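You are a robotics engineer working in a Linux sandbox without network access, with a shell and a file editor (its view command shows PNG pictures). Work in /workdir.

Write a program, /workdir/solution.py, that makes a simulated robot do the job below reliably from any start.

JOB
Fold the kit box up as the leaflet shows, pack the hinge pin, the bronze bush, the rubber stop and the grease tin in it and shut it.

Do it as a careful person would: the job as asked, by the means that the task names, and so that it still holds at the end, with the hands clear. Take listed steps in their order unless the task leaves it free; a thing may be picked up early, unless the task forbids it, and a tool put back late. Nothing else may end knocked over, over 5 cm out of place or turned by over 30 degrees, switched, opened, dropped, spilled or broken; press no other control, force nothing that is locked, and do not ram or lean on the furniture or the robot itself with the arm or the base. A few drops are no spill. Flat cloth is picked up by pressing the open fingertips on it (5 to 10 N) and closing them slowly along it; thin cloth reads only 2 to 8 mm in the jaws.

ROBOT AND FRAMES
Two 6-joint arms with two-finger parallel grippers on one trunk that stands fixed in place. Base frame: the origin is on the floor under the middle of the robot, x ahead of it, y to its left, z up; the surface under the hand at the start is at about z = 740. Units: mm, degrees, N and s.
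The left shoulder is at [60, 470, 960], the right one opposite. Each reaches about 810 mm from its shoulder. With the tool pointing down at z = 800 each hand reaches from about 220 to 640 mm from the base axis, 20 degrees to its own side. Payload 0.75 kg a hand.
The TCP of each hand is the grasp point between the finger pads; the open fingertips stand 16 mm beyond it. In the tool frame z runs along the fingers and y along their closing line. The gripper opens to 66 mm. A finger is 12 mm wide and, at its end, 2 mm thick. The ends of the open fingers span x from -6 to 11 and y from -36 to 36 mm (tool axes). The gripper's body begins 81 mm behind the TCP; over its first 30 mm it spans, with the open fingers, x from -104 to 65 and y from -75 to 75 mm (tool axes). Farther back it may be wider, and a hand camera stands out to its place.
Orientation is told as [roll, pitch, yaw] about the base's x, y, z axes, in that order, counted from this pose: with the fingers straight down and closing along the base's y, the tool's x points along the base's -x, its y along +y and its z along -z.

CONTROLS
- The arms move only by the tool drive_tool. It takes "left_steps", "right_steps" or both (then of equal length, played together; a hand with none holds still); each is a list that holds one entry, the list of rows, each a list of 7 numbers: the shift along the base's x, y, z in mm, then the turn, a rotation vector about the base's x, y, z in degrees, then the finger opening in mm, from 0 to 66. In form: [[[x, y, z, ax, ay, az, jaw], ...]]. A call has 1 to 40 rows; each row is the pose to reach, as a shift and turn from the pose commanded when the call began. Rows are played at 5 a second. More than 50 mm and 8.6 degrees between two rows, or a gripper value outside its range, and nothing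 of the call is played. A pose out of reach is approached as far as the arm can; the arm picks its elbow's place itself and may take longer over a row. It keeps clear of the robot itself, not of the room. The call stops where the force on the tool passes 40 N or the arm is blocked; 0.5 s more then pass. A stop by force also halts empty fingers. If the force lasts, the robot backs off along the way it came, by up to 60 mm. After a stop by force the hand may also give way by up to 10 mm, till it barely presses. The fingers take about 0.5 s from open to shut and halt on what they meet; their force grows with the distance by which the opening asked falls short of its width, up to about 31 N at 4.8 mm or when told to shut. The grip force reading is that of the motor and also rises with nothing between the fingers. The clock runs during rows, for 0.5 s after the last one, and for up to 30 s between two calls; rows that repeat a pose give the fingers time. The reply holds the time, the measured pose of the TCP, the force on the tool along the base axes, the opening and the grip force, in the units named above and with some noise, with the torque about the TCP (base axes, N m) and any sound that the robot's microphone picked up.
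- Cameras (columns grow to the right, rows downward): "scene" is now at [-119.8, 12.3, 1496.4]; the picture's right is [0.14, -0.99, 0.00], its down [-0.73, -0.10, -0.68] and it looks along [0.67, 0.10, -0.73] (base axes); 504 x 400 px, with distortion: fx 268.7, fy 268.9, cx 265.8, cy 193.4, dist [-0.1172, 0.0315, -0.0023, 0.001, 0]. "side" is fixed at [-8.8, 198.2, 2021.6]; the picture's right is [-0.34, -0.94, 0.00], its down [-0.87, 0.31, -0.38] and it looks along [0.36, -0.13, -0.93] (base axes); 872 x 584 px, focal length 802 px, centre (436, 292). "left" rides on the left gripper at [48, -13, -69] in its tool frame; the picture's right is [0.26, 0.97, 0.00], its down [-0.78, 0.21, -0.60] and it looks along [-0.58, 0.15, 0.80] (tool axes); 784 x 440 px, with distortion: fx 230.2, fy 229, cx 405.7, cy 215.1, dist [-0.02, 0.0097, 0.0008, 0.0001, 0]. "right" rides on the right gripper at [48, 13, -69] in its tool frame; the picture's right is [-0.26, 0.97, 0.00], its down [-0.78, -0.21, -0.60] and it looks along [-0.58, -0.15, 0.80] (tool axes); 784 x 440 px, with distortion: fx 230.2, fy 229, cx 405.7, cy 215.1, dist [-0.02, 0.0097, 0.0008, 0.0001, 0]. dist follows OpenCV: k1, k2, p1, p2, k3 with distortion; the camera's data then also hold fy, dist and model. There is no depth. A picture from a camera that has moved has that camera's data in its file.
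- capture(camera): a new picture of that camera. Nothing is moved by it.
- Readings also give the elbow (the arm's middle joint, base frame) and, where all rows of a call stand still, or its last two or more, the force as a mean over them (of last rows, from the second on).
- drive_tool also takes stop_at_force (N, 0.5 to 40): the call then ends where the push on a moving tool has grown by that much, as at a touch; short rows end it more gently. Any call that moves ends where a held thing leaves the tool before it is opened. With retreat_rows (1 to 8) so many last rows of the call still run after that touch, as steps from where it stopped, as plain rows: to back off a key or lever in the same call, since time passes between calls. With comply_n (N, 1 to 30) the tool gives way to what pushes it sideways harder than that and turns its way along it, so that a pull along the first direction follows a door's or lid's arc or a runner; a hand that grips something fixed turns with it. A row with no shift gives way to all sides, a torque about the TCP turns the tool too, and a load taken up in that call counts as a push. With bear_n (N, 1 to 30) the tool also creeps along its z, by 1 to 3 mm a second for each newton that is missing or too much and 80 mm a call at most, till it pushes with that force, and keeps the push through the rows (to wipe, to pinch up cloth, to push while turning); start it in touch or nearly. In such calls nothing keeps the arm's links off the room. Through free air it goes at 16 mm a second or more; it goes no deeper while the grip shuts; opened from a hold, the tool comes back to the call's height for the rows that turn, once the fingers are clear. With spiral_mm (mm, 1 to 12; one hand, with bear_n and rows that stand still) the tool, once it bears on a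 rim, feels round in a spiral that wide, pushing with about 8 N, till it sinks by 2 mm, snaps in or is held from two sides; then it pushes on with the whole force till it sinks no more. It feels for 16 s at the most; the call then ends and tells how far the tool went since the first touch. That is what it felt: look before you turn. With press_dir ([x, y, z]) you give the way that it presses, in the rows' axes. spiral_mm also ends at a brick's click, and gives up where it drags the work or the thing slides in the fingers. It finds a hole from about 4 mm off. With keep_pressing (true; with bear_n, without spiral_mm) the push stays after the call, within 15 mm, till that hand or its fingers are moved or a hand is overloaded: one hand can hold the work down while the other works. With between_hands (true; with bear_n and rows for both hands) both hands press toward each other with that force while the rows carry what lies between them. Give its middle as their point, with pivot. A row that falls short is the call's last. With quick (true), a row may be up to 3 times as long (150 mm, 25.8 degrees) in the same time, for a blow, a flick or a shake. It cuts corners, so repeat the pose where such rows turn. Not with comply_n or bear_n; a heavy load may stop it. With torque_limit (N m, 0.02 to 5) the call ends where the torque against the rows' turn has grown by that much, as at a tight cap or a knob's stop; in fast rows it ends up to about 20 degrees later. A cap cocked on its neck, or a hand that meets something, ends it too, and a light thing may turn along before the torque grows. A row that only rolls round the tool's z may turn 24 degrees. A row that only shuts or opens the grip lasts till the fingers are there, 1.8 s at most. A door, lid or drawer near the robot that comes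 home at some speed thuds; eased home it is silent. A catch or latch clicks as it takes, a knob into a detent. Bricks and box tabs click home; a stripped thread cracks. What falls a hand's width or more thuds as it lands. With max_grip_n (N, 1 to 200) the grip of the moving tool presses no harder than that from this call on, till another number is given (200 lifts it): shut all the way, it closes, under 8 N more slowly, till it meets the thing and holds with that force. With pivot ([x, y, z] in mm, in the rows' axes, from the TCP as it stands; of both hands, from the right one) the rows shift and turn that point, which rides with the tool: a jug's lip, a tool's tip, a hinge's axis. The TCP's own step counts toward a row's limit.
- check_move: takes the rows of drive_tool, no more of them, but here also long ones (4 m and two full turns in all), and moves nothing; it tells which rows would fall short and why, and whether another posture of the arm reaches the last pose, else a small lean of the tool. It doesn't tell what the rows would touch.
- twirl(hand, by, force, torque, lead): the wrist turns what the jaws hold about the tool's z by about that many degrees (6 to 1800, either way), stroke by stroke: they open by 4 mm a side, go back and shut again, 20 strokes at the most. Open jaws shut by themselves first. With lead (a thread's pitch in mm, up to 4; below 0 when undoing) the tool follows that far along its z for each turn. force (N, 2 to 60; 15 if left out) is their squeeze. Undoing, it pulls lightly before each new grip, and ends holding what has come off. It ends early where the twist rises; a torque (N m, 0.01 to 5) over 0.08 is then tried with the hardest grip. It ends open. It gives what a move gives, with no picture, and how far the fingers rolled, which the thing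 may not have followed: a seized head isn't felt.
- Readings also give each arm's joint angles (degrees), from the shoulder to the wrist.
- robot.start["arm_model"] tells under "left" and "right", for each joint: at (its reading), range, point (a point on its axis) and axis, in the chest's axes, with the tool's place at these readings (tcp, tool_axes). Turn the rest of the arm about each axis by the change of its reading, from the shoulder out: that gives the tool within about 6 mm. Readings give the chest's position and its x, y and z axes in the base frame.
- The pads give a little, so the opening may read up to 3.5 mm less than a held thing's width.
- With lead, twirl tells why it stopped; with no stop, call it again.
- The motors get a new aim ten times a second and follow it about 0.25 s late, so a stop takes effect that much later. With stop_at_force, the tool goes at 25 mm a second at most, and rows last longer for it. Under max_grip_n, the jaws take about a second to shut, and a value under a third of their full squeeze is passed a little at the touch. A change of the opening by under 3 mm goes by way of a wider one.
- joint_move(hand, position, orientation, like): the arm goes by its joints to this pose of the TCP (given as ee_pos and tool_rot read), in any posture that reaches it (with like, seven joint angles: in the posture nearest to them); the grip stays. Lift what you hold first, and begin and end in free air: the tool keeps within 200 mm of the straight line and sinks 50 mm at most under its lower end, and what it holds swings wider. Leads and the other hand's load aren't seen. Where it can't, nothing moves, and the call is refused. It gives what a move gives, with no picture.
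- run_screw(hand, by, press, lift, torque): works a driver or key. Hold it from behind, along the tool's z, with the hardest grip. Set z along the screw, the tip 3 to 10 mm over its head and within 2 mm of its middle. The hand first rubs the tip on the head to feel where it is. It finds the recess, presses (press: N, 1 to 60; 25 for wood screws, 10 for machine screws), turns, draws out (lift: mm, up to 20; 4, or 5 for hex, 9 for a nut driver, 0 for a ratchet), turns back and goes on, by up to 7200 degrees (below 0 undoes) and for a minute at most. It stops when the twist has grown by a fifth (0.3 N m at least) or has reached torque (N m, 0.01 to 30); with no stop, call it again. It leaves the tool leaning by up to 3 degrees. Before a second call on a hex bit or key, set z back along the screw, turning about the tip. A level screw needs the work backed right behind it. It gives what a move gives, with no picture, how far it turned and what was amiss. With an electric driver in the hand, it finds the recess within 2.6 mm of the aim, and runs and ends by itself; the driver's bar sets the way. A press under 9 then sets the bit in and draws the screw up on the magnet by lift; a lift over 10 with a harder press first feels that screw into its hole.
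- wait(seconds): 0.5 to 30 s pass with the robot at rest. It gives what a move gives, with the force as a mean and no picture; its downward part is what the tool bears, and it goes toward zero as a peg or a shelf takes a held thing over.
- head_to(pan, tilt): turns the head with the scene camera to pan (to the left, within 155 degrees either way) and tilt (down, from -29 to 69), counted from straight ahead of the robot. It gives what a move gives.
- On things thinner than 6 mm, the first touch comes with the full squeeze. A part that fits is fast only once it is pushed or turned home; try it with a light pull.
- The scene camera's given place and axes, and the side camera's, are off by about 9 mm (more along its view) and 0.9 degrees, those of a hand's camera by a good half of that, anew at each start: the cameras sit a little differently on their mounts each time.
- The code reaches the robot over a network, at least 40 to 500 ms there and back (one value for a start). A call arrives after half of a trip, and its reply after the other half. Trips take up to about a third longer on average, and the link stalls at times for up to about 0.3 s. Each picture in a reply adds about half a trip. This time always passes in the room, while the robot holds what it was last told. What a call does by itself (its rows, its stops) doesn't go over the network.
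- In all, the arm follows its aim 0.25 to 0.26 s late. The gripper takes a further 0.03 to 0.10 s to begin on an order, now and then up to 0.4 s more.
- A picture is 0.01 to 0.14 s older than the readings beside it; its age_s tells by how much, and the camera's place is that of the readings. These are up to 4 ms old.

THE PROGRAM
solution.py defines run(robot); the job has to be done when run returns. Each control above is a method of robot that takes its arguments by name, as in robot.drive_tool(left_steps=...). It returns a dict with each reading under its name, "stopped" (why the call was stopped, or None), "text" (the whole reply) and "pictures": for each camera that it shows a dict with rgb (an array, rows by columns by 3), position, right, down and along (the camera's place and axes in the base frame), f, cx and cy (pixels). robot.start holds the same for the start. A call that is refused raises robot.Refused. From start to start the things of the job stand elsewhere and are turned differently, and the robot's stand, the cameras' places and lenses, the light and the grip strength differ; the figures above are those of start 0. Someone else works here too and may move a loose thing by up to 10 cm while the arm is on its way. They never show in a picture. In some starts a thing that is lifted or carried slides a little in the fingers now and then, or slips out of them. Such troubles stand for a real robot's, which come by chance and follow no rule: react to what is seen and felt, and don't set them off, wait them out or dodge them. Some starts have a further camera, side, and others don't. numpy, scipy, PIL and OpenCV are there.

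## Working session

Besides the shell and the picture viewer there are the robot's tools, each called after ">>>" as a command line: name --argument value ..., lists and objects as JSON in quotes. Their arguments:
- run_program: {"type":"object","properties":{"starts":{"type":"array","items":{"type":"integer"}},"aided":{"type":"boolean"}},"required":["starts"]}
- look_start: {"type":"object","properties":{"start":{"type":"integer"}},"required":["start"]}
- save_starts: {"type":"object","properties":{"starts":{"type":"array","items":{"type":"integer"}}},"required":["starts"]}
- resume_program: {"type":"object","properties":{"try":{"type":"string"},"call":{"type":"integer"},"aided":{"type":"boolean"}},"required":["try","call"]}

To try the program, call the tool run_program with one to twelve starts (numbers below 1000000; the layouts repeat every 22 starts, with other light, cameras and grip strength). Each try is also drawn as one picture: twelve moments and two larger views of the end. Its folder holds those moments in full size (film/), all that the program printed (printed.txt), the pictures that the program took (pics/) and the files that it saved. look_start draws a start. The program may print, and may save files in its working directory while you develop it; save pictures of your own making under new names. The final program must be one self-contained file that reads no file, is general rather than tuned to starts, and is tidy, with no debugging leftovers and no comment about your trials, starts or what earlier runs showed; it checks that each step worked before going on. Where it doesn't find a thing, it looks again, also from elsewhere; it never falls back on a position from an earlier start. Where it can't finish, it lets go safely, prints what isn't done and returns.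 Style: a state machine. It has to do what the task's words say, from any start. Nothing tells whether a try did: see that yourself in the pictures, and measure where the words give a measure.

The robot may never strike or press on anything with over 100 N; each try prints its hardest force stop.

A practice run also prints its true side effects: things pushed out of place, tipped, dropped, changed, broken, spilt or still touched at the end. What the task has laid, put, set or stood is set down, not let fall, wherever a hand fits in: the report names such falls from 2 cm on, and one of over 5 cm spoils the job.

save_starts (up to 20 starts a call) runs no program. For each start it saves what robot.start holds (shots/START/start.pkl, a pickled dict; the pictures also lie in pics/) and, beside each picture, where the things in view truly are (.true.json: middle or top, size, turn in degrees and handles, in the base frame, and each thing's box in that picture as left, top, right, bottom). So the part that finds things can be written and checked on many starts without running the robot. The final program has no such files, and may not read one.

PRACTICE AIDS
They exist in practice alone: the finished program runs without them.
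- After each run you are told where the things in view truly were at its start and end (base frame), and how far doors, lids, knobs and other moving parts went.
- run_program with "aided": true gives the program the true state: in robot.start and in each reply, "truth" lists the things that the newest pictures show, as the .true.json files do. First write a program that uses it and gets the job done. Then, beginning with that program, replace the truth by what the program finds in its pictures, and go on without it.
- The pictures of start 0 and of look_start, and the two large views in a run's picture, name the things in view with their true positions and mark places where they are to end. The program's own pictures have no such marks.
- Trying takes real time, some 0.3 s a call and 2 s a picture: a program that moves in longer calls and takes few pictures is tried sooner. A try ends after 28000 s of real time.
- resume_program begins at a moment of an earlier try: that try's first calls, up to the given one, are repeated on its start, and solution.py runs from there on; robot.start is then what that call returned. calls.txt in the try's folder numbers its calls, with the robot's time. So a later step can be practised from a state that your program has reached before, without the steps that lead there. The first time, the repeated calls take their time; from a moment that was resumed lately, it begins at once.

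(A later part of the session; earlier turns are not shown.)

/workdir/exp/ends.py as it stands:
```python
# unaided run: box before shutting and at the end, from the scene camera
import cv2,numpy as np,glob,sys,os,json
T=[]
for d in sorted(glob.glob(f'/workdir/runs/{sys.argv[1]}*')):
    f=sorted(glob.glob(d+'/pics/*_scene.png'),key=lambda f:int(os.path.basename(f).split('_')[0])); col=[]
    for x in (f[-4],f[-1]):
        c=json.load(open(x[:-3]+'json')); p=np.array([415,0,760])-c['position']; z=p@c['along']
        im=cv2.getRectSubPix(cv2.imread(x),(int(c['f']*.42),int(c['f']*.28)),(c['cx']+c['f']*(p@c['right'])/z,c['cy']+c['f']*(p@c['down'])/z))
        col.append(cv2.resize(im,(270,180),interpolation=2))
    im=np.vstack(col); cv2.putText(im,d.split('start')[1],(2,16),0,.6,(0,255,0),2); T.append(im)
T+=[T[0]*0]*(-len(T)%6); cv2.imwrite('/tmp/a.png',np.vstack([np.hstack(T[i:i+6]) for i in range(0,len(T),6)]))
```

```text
truly, at the start (base frame, mm): kit box middle [432.0, -84.0, 741.0], turned -1.0 degrees; hinge pin middle [478.0, -336.0, 750.0], turned 81.0 degrees; kit box inside top [432.0, -82.0, 743.0], turned -1.0 degrees; bronze bush middle [441.0, -486.0, 750.0], turned -165.0 degrees; rubber stop middle [397.0, 404.0, 750.0], turned -94.0 degrees; grease tin middle [635.0, 325.0, 750.0], turned -130.0 degrees; kit box left lid wing middle [329.0, 118.0, 741.0], turned to 0.0 degrees (shut 90.0, open 0.0); kit box left back ear middle [317.0, 18.0, 741.0], turned to 0.0 degrees (shut 90.0, open 0.0); kit box lid middle [435.0, 113.0, 741.0], turned to 0.0 degrees (shut 90.0, open 0.0); kit box back wall middle [433.0, 17.0, 741.0], turned to -0.0 degrees (shut 90.0, open 0.0); kit box lid flap middle [436.0, 205.0, 741.0], turned to 0.0 degrees (shut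 90.0, open 0.0); kit box left side middle [316.0, -83.0, 741.0], turned to 0.0 degrees (shut 90.0, open 0.0); kit box right lid wing middle [540.0, 115.0, 741.0], turned to 0.0 degrees (shut 90.0, open 0.0); kit box left front ear middle [315.0, -185.0, 741.0], turned to -0.0 degrees (shut 90.0, open 0.0); kit box right back ear middle [549.0, 15.0, 741.0], turned to 0.0 degrees (shut 90.0, open 0.0); kit box front wall middle [431.0, -185.0, 741.0], turned to -0.0 degrees (shut 90.0, open 0.0)
truly, at the end (base frame, mm): kit box middle [398.0, -60.0, 741.0], turned 3.0 degrees; kit box inside top [398.0, -59.0, 743.0], turned 3.0 degrees; bronze bush middle [446.0, -86.0, 753.0], turned -82.0 degrees; rubber stop middle [363.0, -36.0, 753.0], turned 142.0 degrees; grease tin middle [435.0, -35.0, 753.0], turned 175.0 degrees; kit box wall top middle [401.0, -134.0, 791.0], turned to 80.3 degrees (shut 90.0, open 0.0); kit box front wall middle [401.0, -137.0, 766.0], turned to 89.5 degrees (shut 90.0, open 0.0); kit box inner wall middle [401.0, -130.0, 768.0], turned to 98.8 degrees (shut 90.0, open 0.0); kit box left front ear middle [339.0, -137.0, 765.0], turned to 89.6 degrees (shut 90.0, open 0.0); kit box lid flap middle [401.0, -126.0, 767.0], turned to 85.9 degrees (shut 90.0, open 0.0); kit box right front ear middle [463.0, -131.0, 766.0], turned to 89.6 degrees (shut 90.0, open 0.0); kit box lid middle [397.0, -53.0, 789.0], turned to 93.9 degrees (shut 90.0, open 0.0); kit box left lid wing middle [312.0, -60.0, 770.0], turned to 93.4 degrees (shut 90.0, open 0.0); kit box left side middle [307.0, -65.0, 766.0], turned to 91.5 degrees (shut 90.0, open 0.0); kit box right lid wing middle [483.0, -52.0, 770.0], turned to 94.5 degrees (shut 90.0, open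 0.0); kit box back wall middle [394.0, 17.0, 766.0], turned to 87.6 degrees (shut 90.0, open 0.0)
truly, parts that move: kit box left lid wing turns from 90 (shut) to 0 (open) degrees: 0 at the start, 0 to 156.9 on the way, 93.4 at the end; kit box left back ear turns from 90 (shut) to 0 (open) degrees: 0 at the start, -74.5 to 167.4 on the way, 90.7 at the end; kit box lid turns from 90 (shut) to 0 (open) degrees: 0 at the start, -0.3 to 93.9 on the way, 93.9 at the end; kit box back wall turns from 90 (shut) to 0 (open) degrees: -0 at the start, -0.1 to 90.8 on the way, 87.6 at the end; kit box lid flap turns from 90 (shut) to 0 (open) degrees: 0 at the start, -13.1 to 108.1 on the way, 85.9 at the end; kit box left side turns from 90 (shut) to 0 (open) degrees: 0 at the start, 0 to 159.6 on the way, 91.5 at the end; kit box right lid wing turns from 90 (shut) to 0 (open) degrees: 0 at the start, 0 to 158.6 on the way, 94.5 at the end; kit box left front ear turns from 90 (shut) to 0 (open) degrees: -0 at the start, -74.6 to 156.7 on the way, 89.6 at the end

start 74: the program ran to its end; ended at 1388 s after 716 calls; force stops 1, the hardest at 40 N; side effects: none; picture: runs/059_start74/film.png
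truly, at the start (base frame, mm): kit box middle [477.0, -65.0, 741.0], turned 1.0 degrees; hinge pin middle [432.0, -327.0, 750.0], turned 20.0 degrees; kit box inside top [477.0, -64.0, 743.0], turned 1.0 degrees; bronze bush middle [468.0, -264.0, 750.0], turned -177.0 degrees; rubber stop middle [372.0, 325.0, 750.0], turned 106.0 degrees; grease tin middle [561.0, 347.0, 750.0], turned -137.0 degrees; kit box left front ear middle [362.0, -169.0, 741.0], turned to -0.0 degrees (shut 90.0, open 0.0); kit box left side middle [361.0, -67.0, 741.0], turned to 0.0 degrees (shut 90.0, open 0.0); kit box left lid wing middle [369.0, 134.0, 741.0], turned to 0.0 degrees (shut 90.0, open 0.0); kit box front wall middle [478.0, -167.0, 741.0], turned to -0.0 degrees (shut 90.0, open 0.0); kit box wall top middle [478.0, -195.0, 741.0], turned to -0.0 degrees (shut 90.0, open 0.0); kit box inner wall middle [479.0, -222.0, 741.0], turned to 0.0 degrees (shut 90.0, open 0.0); kit box left back ear middle [360.0, 34.0, 741.0], turned to 0.0 degrees (shut 90.0, open 0.0); kit box lid middle [475.0, 132.0, 741.0], turned to 0.0 degrees (shut 90.0, open 0.0); kit box lid flap middle [474.0, 223.0, 741.0], turned to 0.0 degrees (shut 90.0, open 0.0); kit box back wall middle [476.0, 36.0, 741.0], turned to -0.0 degrees (shut 90.0, open 0.0)
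truly, at the end (base frame, mm): kit box middle [412.0, -61.0, 741.0], turned -1.0 degrees; hinge pin middle [381.0, -86.0, 753.0], turned -5.0 degrees; kit box inside top [412.0, -59.0, 743.0], turned -1.0 degrees; bronze bush middle [464.0, -98.0, 753.0], turned 32.0 degrees; rubber stop middle [381.0, -37.0, 753.0], turned -101.0 degrees; grease tin middle [454.0, -38.0, 753.0], turned -158.0 degrees; kit box wall top middle [410.0, -134.0, 791.0], turned to 81.3 degrees (shut 90.0, open 0.0); kit box front wall middle [410.0, -137.0, 766.0], turned to 89.5 degrees (shut 90.0, open 0.0); kit box inner wall middle [410.0, -130.0, 767.0], turned to 97.8 degrees (shut 90.0, open 0.0); kit box left front ear middle [349.0, -133.0, 765.0], turned to 89.6 degrees (shut 90.0, open 0.0); kit box lid flap middle [410.0, -126.0, 767.0], turned to 86.1 degrees (shut 90.0, open 0.0); kit box right front ear middle [473.0, -135.0, 766.0], turned to 89.6 degrees (shut 90.0, open 0.0); kit box lid middle [412.0, -54.0, 789.0], turned to 93.6 degrees (shut 90.0, open 0.0); kit box left lid wing middle [327.0, -55.0, 770.0], turned to 95.9 degrees (shut 90.0, open 0.0); kit box left side middle [321.0, -59.0, 766.0], turned to 91.4 degrees (shut 90.0, open 0.0); kit box right lid wing middle [496.0, -58.0, 770.0], turned to 97.8 degrees (shut 90.0, open 0.0)
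truly, parts that move: kit box left front ear turns from 90 (shut) to 0 (open) degrees: -0 at the start, -74.1 to 157.2 on the way, 89.6 at the end; kit box left side turns from 90 (shut) to 0 (open) degrees: 0 at the start, 0 to 159.4 on the way, 91.4 at the end; kit box left lid wing turns from 90 (shut) to 0 (open) degrees: 0 at the start, 0 to 161.5 on the way, 95.9 at the end; kit box front wall turns from 90 (shut) to 0 (open) degrees: -0 at the start, -0.2 to 90.5 on the way, 89.5 at the end; kit box wall top turns from 90 (shut) to 0 (open) degrees: -0 at the start, -0 to 100.9 on the way, 81.3 at the end; kit box inner wall turns from 90 (shut) to 0 (open) degrees: 0 at the start, 0 to 110.6 on the way, 97.8 at the end; kit box left back ear turns from 90 (shut) to 0 (open) degrees: 0 at the start, -74.1 to 165.5 on the way, 91.3 at the end; kit box lid turns from 90 (shut) to 0 (open) degrees: 0 at the start, -0.2 to 93.6 on the way, 93.6 at the end
near side loosened: stopped in row 2 (right hand): the force on the tool passed its limit at 40 N (the readings are from after the stop); the commanded pose is now the measured one
bronze bush packed: the fingers missed the bronze bush

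start 75: the program ran to its end; ended at 1401 s after 750 calls; force stops 0; side effects: none; picture: runs/059_start75/film.png
truly, at the start (base frame, mm): kit box middle [332.0, -8.0, 741.0], turned -17.0 degrees; hinge pin middle [269.0, -363.0, 750.0], turned 108.0 degrees; kit box inside top [332.0, -6.0, 743.0], turned -17.0 degrees; bronze bush middle [343.0, -325.0, 750.0], turned 55.0 degrees; rubber stop middle [319.0, 377.0, 750.0], turned -98.0 degrees; grease tin middle [634.0, 183.0, 750.0], turned 59.0 degrees; kit box back wall middle [362.0, 89.0, 741.0], turned to -0.0 degrees (shut 90.0, open 0.0); kit box right front ear middle [412.0, -140.0, 741.0], turned to -0.0 degrees (shut 90.0, open 0.0); kit box left back ear middle [251.0, 123.0, 741.0], turned to 0.0 degrees (shut 90.0, open 0.0); kit box lid middle [390.0, 181.0, 741.0], turned to 0.0 degrees (shut 90.0, open 0.0); kit box left side middle [221.0, 27.0, 741.0], turned to 0.0 degrees (shut 90.0, open 0.0); kit box left lid wing middle [290.0, 215.0, 741.0], turned to 0.0 degrees (shut 90.0, open 0.0); kit box right back ear middle [472.0, 54.0, 741.0], turned to 0.0 degrees (shut 90.0, open 0.0); kit box inner wall middle [285.0, -157.0, 741.0], turned to -0.0 degrees (shut 90.0, open 0.0); kit box wall top middle [293.0, -131.0, 741.0], turned to -0.0 degrees (shut 90.0, open 0.0); kit box right side middle [443.0, -42.0, 741.0], turned to 0.0 degrees (shut 90.0, open 0.0)
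truly, at the end (base frame, mm): kit box middle [413.0, -50.0, 741.0], turned 0.0 degrees; hinge pin middle [387.0, -81.0, 753.0], turned 179.0 degrees; kit box inside top [413.0, -48.0, 743.0], turned 0.0 degrees; bronze bush middle [460.0, -79.0, 753.0], turned -175.0 degrees; rubber stop middle [381.0, -26.0, 753.0], turned 80.0 degrees; grease tin middle [448.0, -19.0, 753.0], turned -3.0 degrees; kit box wall top middle [414.0, -123.0, 791.0], turned to 80.2 degrees (shut 90.0, open 0.0); kit box front wall middle [414.0, -126.0, 766.0], turned to 89.5 degrees (shut 90.0, open 0.0); kit box inner wall middle [413.0, -119.0, 768.0], turned to 98.8 degrees (shut 90.0, open 0.0); kit box left front ear middle [352.0, -123.0, 765.0], turned to 89.6 degrees (shut 90.0, open 0.0); kit box lid flap middle [413.0, -115.0, 765.0], turned to 85.4 degrees (shut 90.0, open 0.0); kit box right front ear middle [476.0, -123.0, 766.0], turned to 89.6 degrees (shut 90.0, open 0.0); kit box lid middle [413.0, -43.0, 788.0], turned to 94.4 degrees (shut 90.0, open 0.0); kit box left lid wing middle [329.0, -45.0, 769.0], turned to 97.7 degrees (shut 90.0, open 0.0); kit box left side middle [322.0, -50.0, 766.0], turned to 91.3 degrees (shut 90.0, open 0.0); kit box back wall middle [413.0, 28.0, 766.0], turned to 87.6 degrees (shut 90.0, open 0.0)
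truly, parts that move: kit box back wall turns from 90 (shut) to 0 (open) degrees: -0 at the start, -1.2 to 90.8 on the way, 87.6 at the end; kit box right front ear turns from 90 (shut) to 0 (open) degrees: -0 at the start, -62.1 to 155.2 on the way, 89.6 at the end; kit box left back ear turns from 90 (shut) to 0 (open) degrees: 0 at the start, -67.8 to 165.5 on the way, 90 at the end; kit box lid turns from 90 (shut) to 0 (open) degrees: 0 at the start, -0.2 to 94.4 on the way, 94.4 at the end; kit box left side turns from 90 (shut) to 0 (open) degrees: 0 at the start, 0 to 157.5 on the way, 91.3 at the end; kit box left lid wing turns from 90 (shut) to 0 (open) degrees: 0 at the start, 0 to 163.7 on the way, 97.7 at the end; kit box right back ear turns from 90 (shut) to 0 (open) degrees: 0 at the start, -62.1 to 164.6 on the way, 89.5 at the end; kit box inner wall turns from 90 (shut) to 0 (open) degrees: -0 at the start, -0 to 109.5 on the way, 98.8 at the end

start 76: the program ran to its end; ended at 1323 s after 722 calls; force stops 0; side effects: none; picture: runs/059_start76/film.png
truly, at the start (base frame, mm): kit box middle [398.0, -78.0, 741.0], turned -6.0 degrees; hinge pin middle [347.0, -432.0, 750.0], turned -134.0 degrees; kit box inside top [398.0, -76.0, 743.0], turned -6.0 degrees; bronze bush middle [675.0, -194.0, 750.0], turned -173.0 degrees; rubber stop middle [344.0, 301.0, 750.0], turned -116.0 degrees; grease tin middle [471.0, 345.0, 750.0], turned 21.0 degrees; kit box wall top middle [385.0, -206.0, 741.0], turned to -0.0 degrees (shut 90.0, open 0.0); kit box front wall middle [388.0, -178.0, 741.0], turned to -0.0 degrees (shut 90.0, open 0.0); kit box inner wall middle [382.0, -233.0, 741.0], turned to -0.0 degrees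 (shut 90.0, open 0.0); kit box left lid wing middle [314.0, 132.0, 741.0], turned to 0.0 degrees (shut 90.0, open 0.0); kit box left front ear middle [272.0, -168.0, 741.0], turned to -0.0 degrees (shut 90.0, open 0.0); kit box lid middle [418.0, 119.0, 741.0], turned to 0.0 degrees (shut 90.0, open 0.0); kit box left back ear middle [293.0, 34.0, 741.0], turned to 0.0 degrees (shut 90.0, open 0.0); kit box right front ear middle [503.0, -192.0, 741.0], turned to -0.0 degrees (shut 90.0, open 0.0); kit box lid flap middle [428.0, 210.0, 741.0], turned to 0.0 degrees (shut 90.0, open 0.0); kit box back wall middle [409.0, 23.0, 741.0], turned to -0.0 degrees (shut 90.0, open 0.0)
truly, at the end (base frame, mm): kit box middle [411.0, -60.0, 741.0], turned 0.0 degrees; hinge pin middle [387.0, -79.0, 753.0], turned 0.0 degrees; kit box inside top [411.0, -58.0, 743.0], turned 0.0 degrees; bronze bush middle [458.0, -90.0, 753.0], turned 146.0 degrees; rubber stop middle [382.0, -38.0, 753.0], turned -80.0 degrees; kit box wall top middle [411.0, -133.0, 791.0], turned to 80.5 degrees (shut 90.0, open 0.0); kit box front wall middle [411.0, -137.0, 766.0], turned to 89.5 degrees (shut 90.0, open 0.0); kit box inner wall middle [411.0, -130.0, 768.0], turned to 98.6 degrees (shut 90.0, open 0.0); kit box lid flap middle [411.0, -125.0, 769.0], turned to 86.7 degrees (shut 90.0, open 0.0); kit box left front ear middle [349.0, -133.0, 765.0], turned to 89.6 degrees (shut 90.0, open 0.0); kit box right front ear middle [473.0, -134.0, 766.0], turned to 89.6 degrees (shut 90.0, open 0.0); kit box lid middle [411.0, -53.0, 790.0], turned to 93.0 degrees (shut 90.0, open 0.0); kit box left lid wing middle [327.0, -55.0, 771.0], turned to 96.9 degrees (shut 90.0, open 0.0); kit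 box left side middle [321.0, -60.0, 766.0], turned to 91.4 degrees (shut 90.0, open 0.0); kit box right lid wing middle [496.0, -56.0, 771.0], turned to 96.1 degrees (shut 90.0, open 0.0); kit box right side middle [503.0, -60.0, 766.0], turned to 89.7 degrees (shut 90.0, open 0.0)
truly, parts that move: kit box wall top turns from 90 (shut) to 0 (open) degrees: -0 at the start, -0 to 100.4 on the way, 80.5 at the end; kit box front wall turns from 90 (shut) to 0 (open) degrees: -0 at the start, -0.2 to 90.5 on the way, 89.5 at the end; kit box inner wall turns from 90 (shut) to 0 (open) degrees: -0 at the start, -0.1 to 109.2 on the way, 98.6 at the end; kit box left lid wing turns from 90 (shut) to 0 (open) degrees: 0 at the start, 0 to 162.6 on the way, 96.9 at the end; kit box left front ear turns from 90 (shut) to 0 (open) degrees: -0 at the start, -70.6 to 156.2 on the way, 89.6 at the end; kit box lid turns from 90 (shut) to 0 (open) degrees: 0 at the start, -0.4 to 93 on the way, 93 at the end; kit box left back ear turns from 90 (shut) to 0 (open) degrees: 0 at the start, -70.6 to 165 on the way, 90.9 at the end; kit box right front ear turns from 90 (shut) to 0 (open) degrees: -0 at the start, -29.1 to 154.7 on the way, 89.6 at the end

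start 77: the program ran to its end; ended at 1378 s after 675 calls; force stops 0; side effects: none; picture: runs/059_start77/film.png
truly, at the start (base frame, mm): kit box middle [471.0, -76.0, 741.0], turned 11.0 degrees; hinge pin middle [377.0, -384.0, 750.0], turned 117.0 degrees; kit box inside top [471.0, -74.0, 743.0], turned 11.0 degrees; bronze bush middle [337.0, -296.0, 750.0], turned -167.0 degrees; rubber stop middle [612.0, 425.0, 750.0], turned 125.0 degrees; grease tin middle [353.0, 341.0, 750.0], turned 152.0 degrees; kit box lid flap middle [414.0, 207.0, 741.0], turned to 0.0 degrees (shut 90.0, open 0.0); kit box lid middle [432.0, 118.0, 741.0], turned to 0.0 degrees (shut 90.0, open 0.0); kit box left lid wing middle [328.0, 100.0, 741.0], turned to 0.0 degrees (shut 90.0, open 0.0); kit box left front ear middle [378.0, -199.0, 741.0], turned to -0.0 degrees (shut 90.0, open 0.0); kit box left side middle [357.0, -99.0, 741.0], turned to 0.0 degrees (shut 90.0, open 0.0); kit box right lid wing middle [535.0, 142.0, 741.0], turned to 0.0 degrees (shut 90.0, open 0.0); kit box front wall middle [491.0, -175.0, 741.0], turned to -0.0 degrees (shut 90.0, open 0.0); kit box back wall middle [451.0, 24.0, 741.0], turned to -0.0 degrees (shut 90.0, open 0.0); kit box wall top middle [497.0, -202.0, 741.0], turned to -0.0 degrees (shut 90.0, open 0.0); kit box inner wall middle [502.0, -229.0, 741.0], turned to 0.0 degrees (shut 90.0, open 0.0)
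truly, at the end (base frame, mm): kit box middle [412.0, -49.0, 741.0], turned 0.0 degrees; hinge pin middle [387.0, -82.0, 753.0], turned 180.0 degrees; kit box inside top [412.0, -47.0, 743.0], turned 0.0 degrees; bronze bush middle [459.0, -78.0, 753.0], turned 5.0 degrees; rubber stop middle [380.0, -22.0, 753.0], turned 140.0 degrees; grease tin middle [452.0, -23.0, 753.0], turned -8.0 degrees; kit box wall top middle [412.0, -122.0, 791.0], turned to 81.3 degrees (shut 90.0, open 0.0); kit box front wall middle [412.0, -126.0, 766.0], turned to 89.5 degrees (shut 90.0, open 0.0); kit box inner wall middle [412.0, -119.0, 767.0], turned to 97.8 degrees (shut 90.0, open 0.0); kit box left front ear middle [350.0, -122.0, 765.0], turned to 89.6 degrees (shut 90.0, open 0.0); kit box lid flap middle [412.0, -114.0, 767.0], turned to 86.1 degrees (shut 90.0, open 0.0); kit box right front ear middle [474.0, -122.0, 766.0], turned to 89.6 degrees (shut 90.0, open 0.0); kit box lid middle [412.0, -42.0, 789.0], turned to 93.7 degrees (shut 90.0, open 0.0); kit box left lid wing middle [326.0, -44.0, 770.0], turned to 94.3 degrees (shut 90.0, open 0.0); kit box left side middle [321.0, -49.0, 766.0], turned to 91.4 degrees (shut 90.0, open 0.0); kit box back wall middle [412.0, 29.0, 766.0], turned to 87.6 degrees (shut 90.0, open 0.0)
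truly, parts that move: kit box lid flap turns from 90 (shut) to 0 (open) degrees: 0 at the start, -13.4 to 110.6 on the way, 86.1 at the end; kit box lid turns from 90 (shut) to 0 (open) degrees: 0 at the start, -0.2 to 93.7 on the way, 93.7 at the end; kit box left lid wing turns from 90 (shut) to 0 (open) degrees: 0 at the start, 0 to 158.5 on the way, 94.3 at the end; kit box left front ear turns from 90 (shut) to 0 (open) degrees: -0 at the start, -73.7 to 156.6 on the way, 89.6 at the end; kit box left side turns from 90 (shut) to 0 (open) degrees: 0 at the start, 0 to 159.3 on the way, 91.4 at the end; kit box right lid wing turns from 90 (shut) to 0 (open) degrees: 0 at the start, 0 to 163.7 on the way, 97 at the end; kit box front wall turns from 90 (shut) to 0 (open) degrees: -0 at the start, -0.2 to 90.5 on the way, 89.5 at the end; kit box back wall turns from 90 (shut) to 0 (open) degrees: -0 at the start, -1.1 to 90.8 on the way, 87.6 at the end

start 78: the program ran to its end; ended at 1370 s after 717 calls; force stops 0; side effects: none; picture: runs/059_start78/film.png
truly, at the start (base frame, mm): kit box middle [411.0, -54.0, 741.0], turned -15.0 degrees; hinge pin middle [522.0, -364.0, 750.0], turned -27.0 degrees; kit box inside top [412.0, -53.0, 743.0], turned -15.0 degrees; bronze bush middle [330.0, -391.0, 750.0], turned 96.0 degrees; rubber stop middle [494.0, 473.0, 750.0], turned -114.0 degrees; grease tin middle [347.0, 312.0, 750.0], turned -41.0 degrees; kit box left lid wing middle [362.0, 167.0, 741.0], turned to 0.0 degrees (shut 90.0, open 0.0); kit box lid middle [464.0, 136.0, 741.0], turned to 0.0 degrees (shut 90.0, open 0.0); kit box left front ear middle [272.0, -122.0, 741.0], turned to -0.0 degrees (shut 90.0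, open 0.0); kit box front wall middle [385.0, -152.0, 741.0], turned to -0.0 degrees (shut 90.0, open 0.0); kit box wall top middle [377.0, -179.0, 741.0], turned to -0.0 degrees (shut 90.0, open 0.0); kit box inner wall middle [370.0, -205.0, 741.0], turned to 0.0 degrees (shut 90.0, open 0.0); kit box left back ear middle [326.0, 74.0, 741.0], turned to 0.0 degrees (shut 90.0, open 0.0); kit box lid flap middle [488.0, 224.0, 741.0], turned to 0.0 degrees (shut 90.0, open 0.0); kit box left side middle [299.0, -24.0, 741.0], turned to 0.0 degrees (shut 90.0, open 0.0); kit box back wall middle [438.0, 43.0, 741.0], turned to -0.0 degrees (shut 90.0, open 0.0)
truly, at the end (base frame, mm): kit box middle [403.0, -44.0, 741.0], turned 4.0 degrees; hinge pin middle [377.0, -69.0, 753.0], turned 4.0 degrees; bronze bush middle [453.0, -71.0, 753.0], turned -141.0 degrees; rubber stop middle [369.0, -18.0, 753.0], turned 144.0 degrees; grease tin middle [440.0, -15.0, 753.0], turned 20.0 degrees; kit box wall top middle [408.0, -117.0, 791.0], turned to 80.2 degrees (shut 90.0, open 0.0); kit box front wall middle [408.0, -120.0, 766.0], turned to 89.5 degrees (shut 90.0, open 0.0); kit box left front ear middle [346.0, -121.0, 765.0], turned to 89.6 degrees (shut 90.0, open 0.0); kit box inner wall middle [408.0, -113.0, 768.0], turned to 98.9 degrees (shut 90.0, open 0.0); kit box lid flap middle [407.0, -109.0, 765.0], turned to 85.4 degrees (shut 90.0, open 0.0); kit box right front ear middle [470.0, -113.0, 766.0], turned to 89.6 degrees (shut 90.0, open 0.0); kit box lid middle [403.0, -37.0, 788.0], turned to 94.4 degrees (shut 90.0, open 0.0); kit box left side middle [312.0, -50.0, 766.0], turned to 91.4 degrees (shut 90.0, open 0.0); kit box left lid wing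 middle [317.0, -45.0, 769.0], turned to 94.5 degrees (shut 90.0, open 0.0); kit box back wall middle [398.0, 34.0, 766.0], turned to 87.6 degrees (shut 90.0, open 0.0); kit box left back ear middle [335.0, 25.0, 765.0], turned to 90.0 degrees (shut 90.0, open 0.0)
truly, parts that move: kit box left lid wing turns from 90 (shut) to 0 (open) degrees: 0 at the start, 0 to 161.6 on the way, 94.5 at the end; kit box lid turns from 90 (shut) to 0 (open) degrees: 0 at the start, -0.3 to 94.4 on the way, 94.4 at the end; kit box left front ear turns from 90 (shut) to 0 (open) degrees: -0 at the start, -71.3 to 157 on the way, 89.6 at the end; kit box front wall turns from 90 (shut) to 0 (open) degrees: -0 at the start, -0.2 to 90.5 on the way, 89.5 at the end; kit box wall top turns from 90 (shut) to 0 (open) degrees: -0 at the start, -0 to 99.2 on the way, 80.2 at the end; kit box inner wall turns from 90 (shut) to 0 (open) degrees: 0 at the start, 0 to 107.9 on the way, 98.9 at the end; kit box left back ear turns from 90 (shut) to 0 (open) degrees: 0 at the start, -71.3 to 164.4 on the way, 90 at the end; kit box lid flap turns from 90 (shut) to 0 (open) degrees: 0 at the start, -13.7 to 105.4 on the way, 85.4 at the end
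```

```bash
cd /workdir && python3 exp/ends.py 059 && for d in runs/059_*; do echo "$d: $(cat $d/printed.txt | tr '\n' '|' | cut -c1-250)"; done
```

```text
runs/059_start67: near wing loosened: stopped in row 2 (right hand): the force on the tool passed its limit at 40 N (the readings are from after the stop); the commanded pose is now the measured one|
runs/059_start68: 
runs/059_start69: 
runs/059_start70: 
runs/059_start71: grease tin packed: the fingers missed the grease tin|
runs/059_start72: far side loosened: a pose was out of reach|
runs/059_start73: 
runs/059_start74: near side loosened: stopped in row 2 (right hand): the force on the tool passed its limit at 40 N (the readings are from after the stop); the commanded pose is now the measured one|bronze bush packed: the fingers missed the bronze bush|
runs/059_start75: 
runs/059_start76: 
runs/059_start77: 
runs/059_start78: 
```

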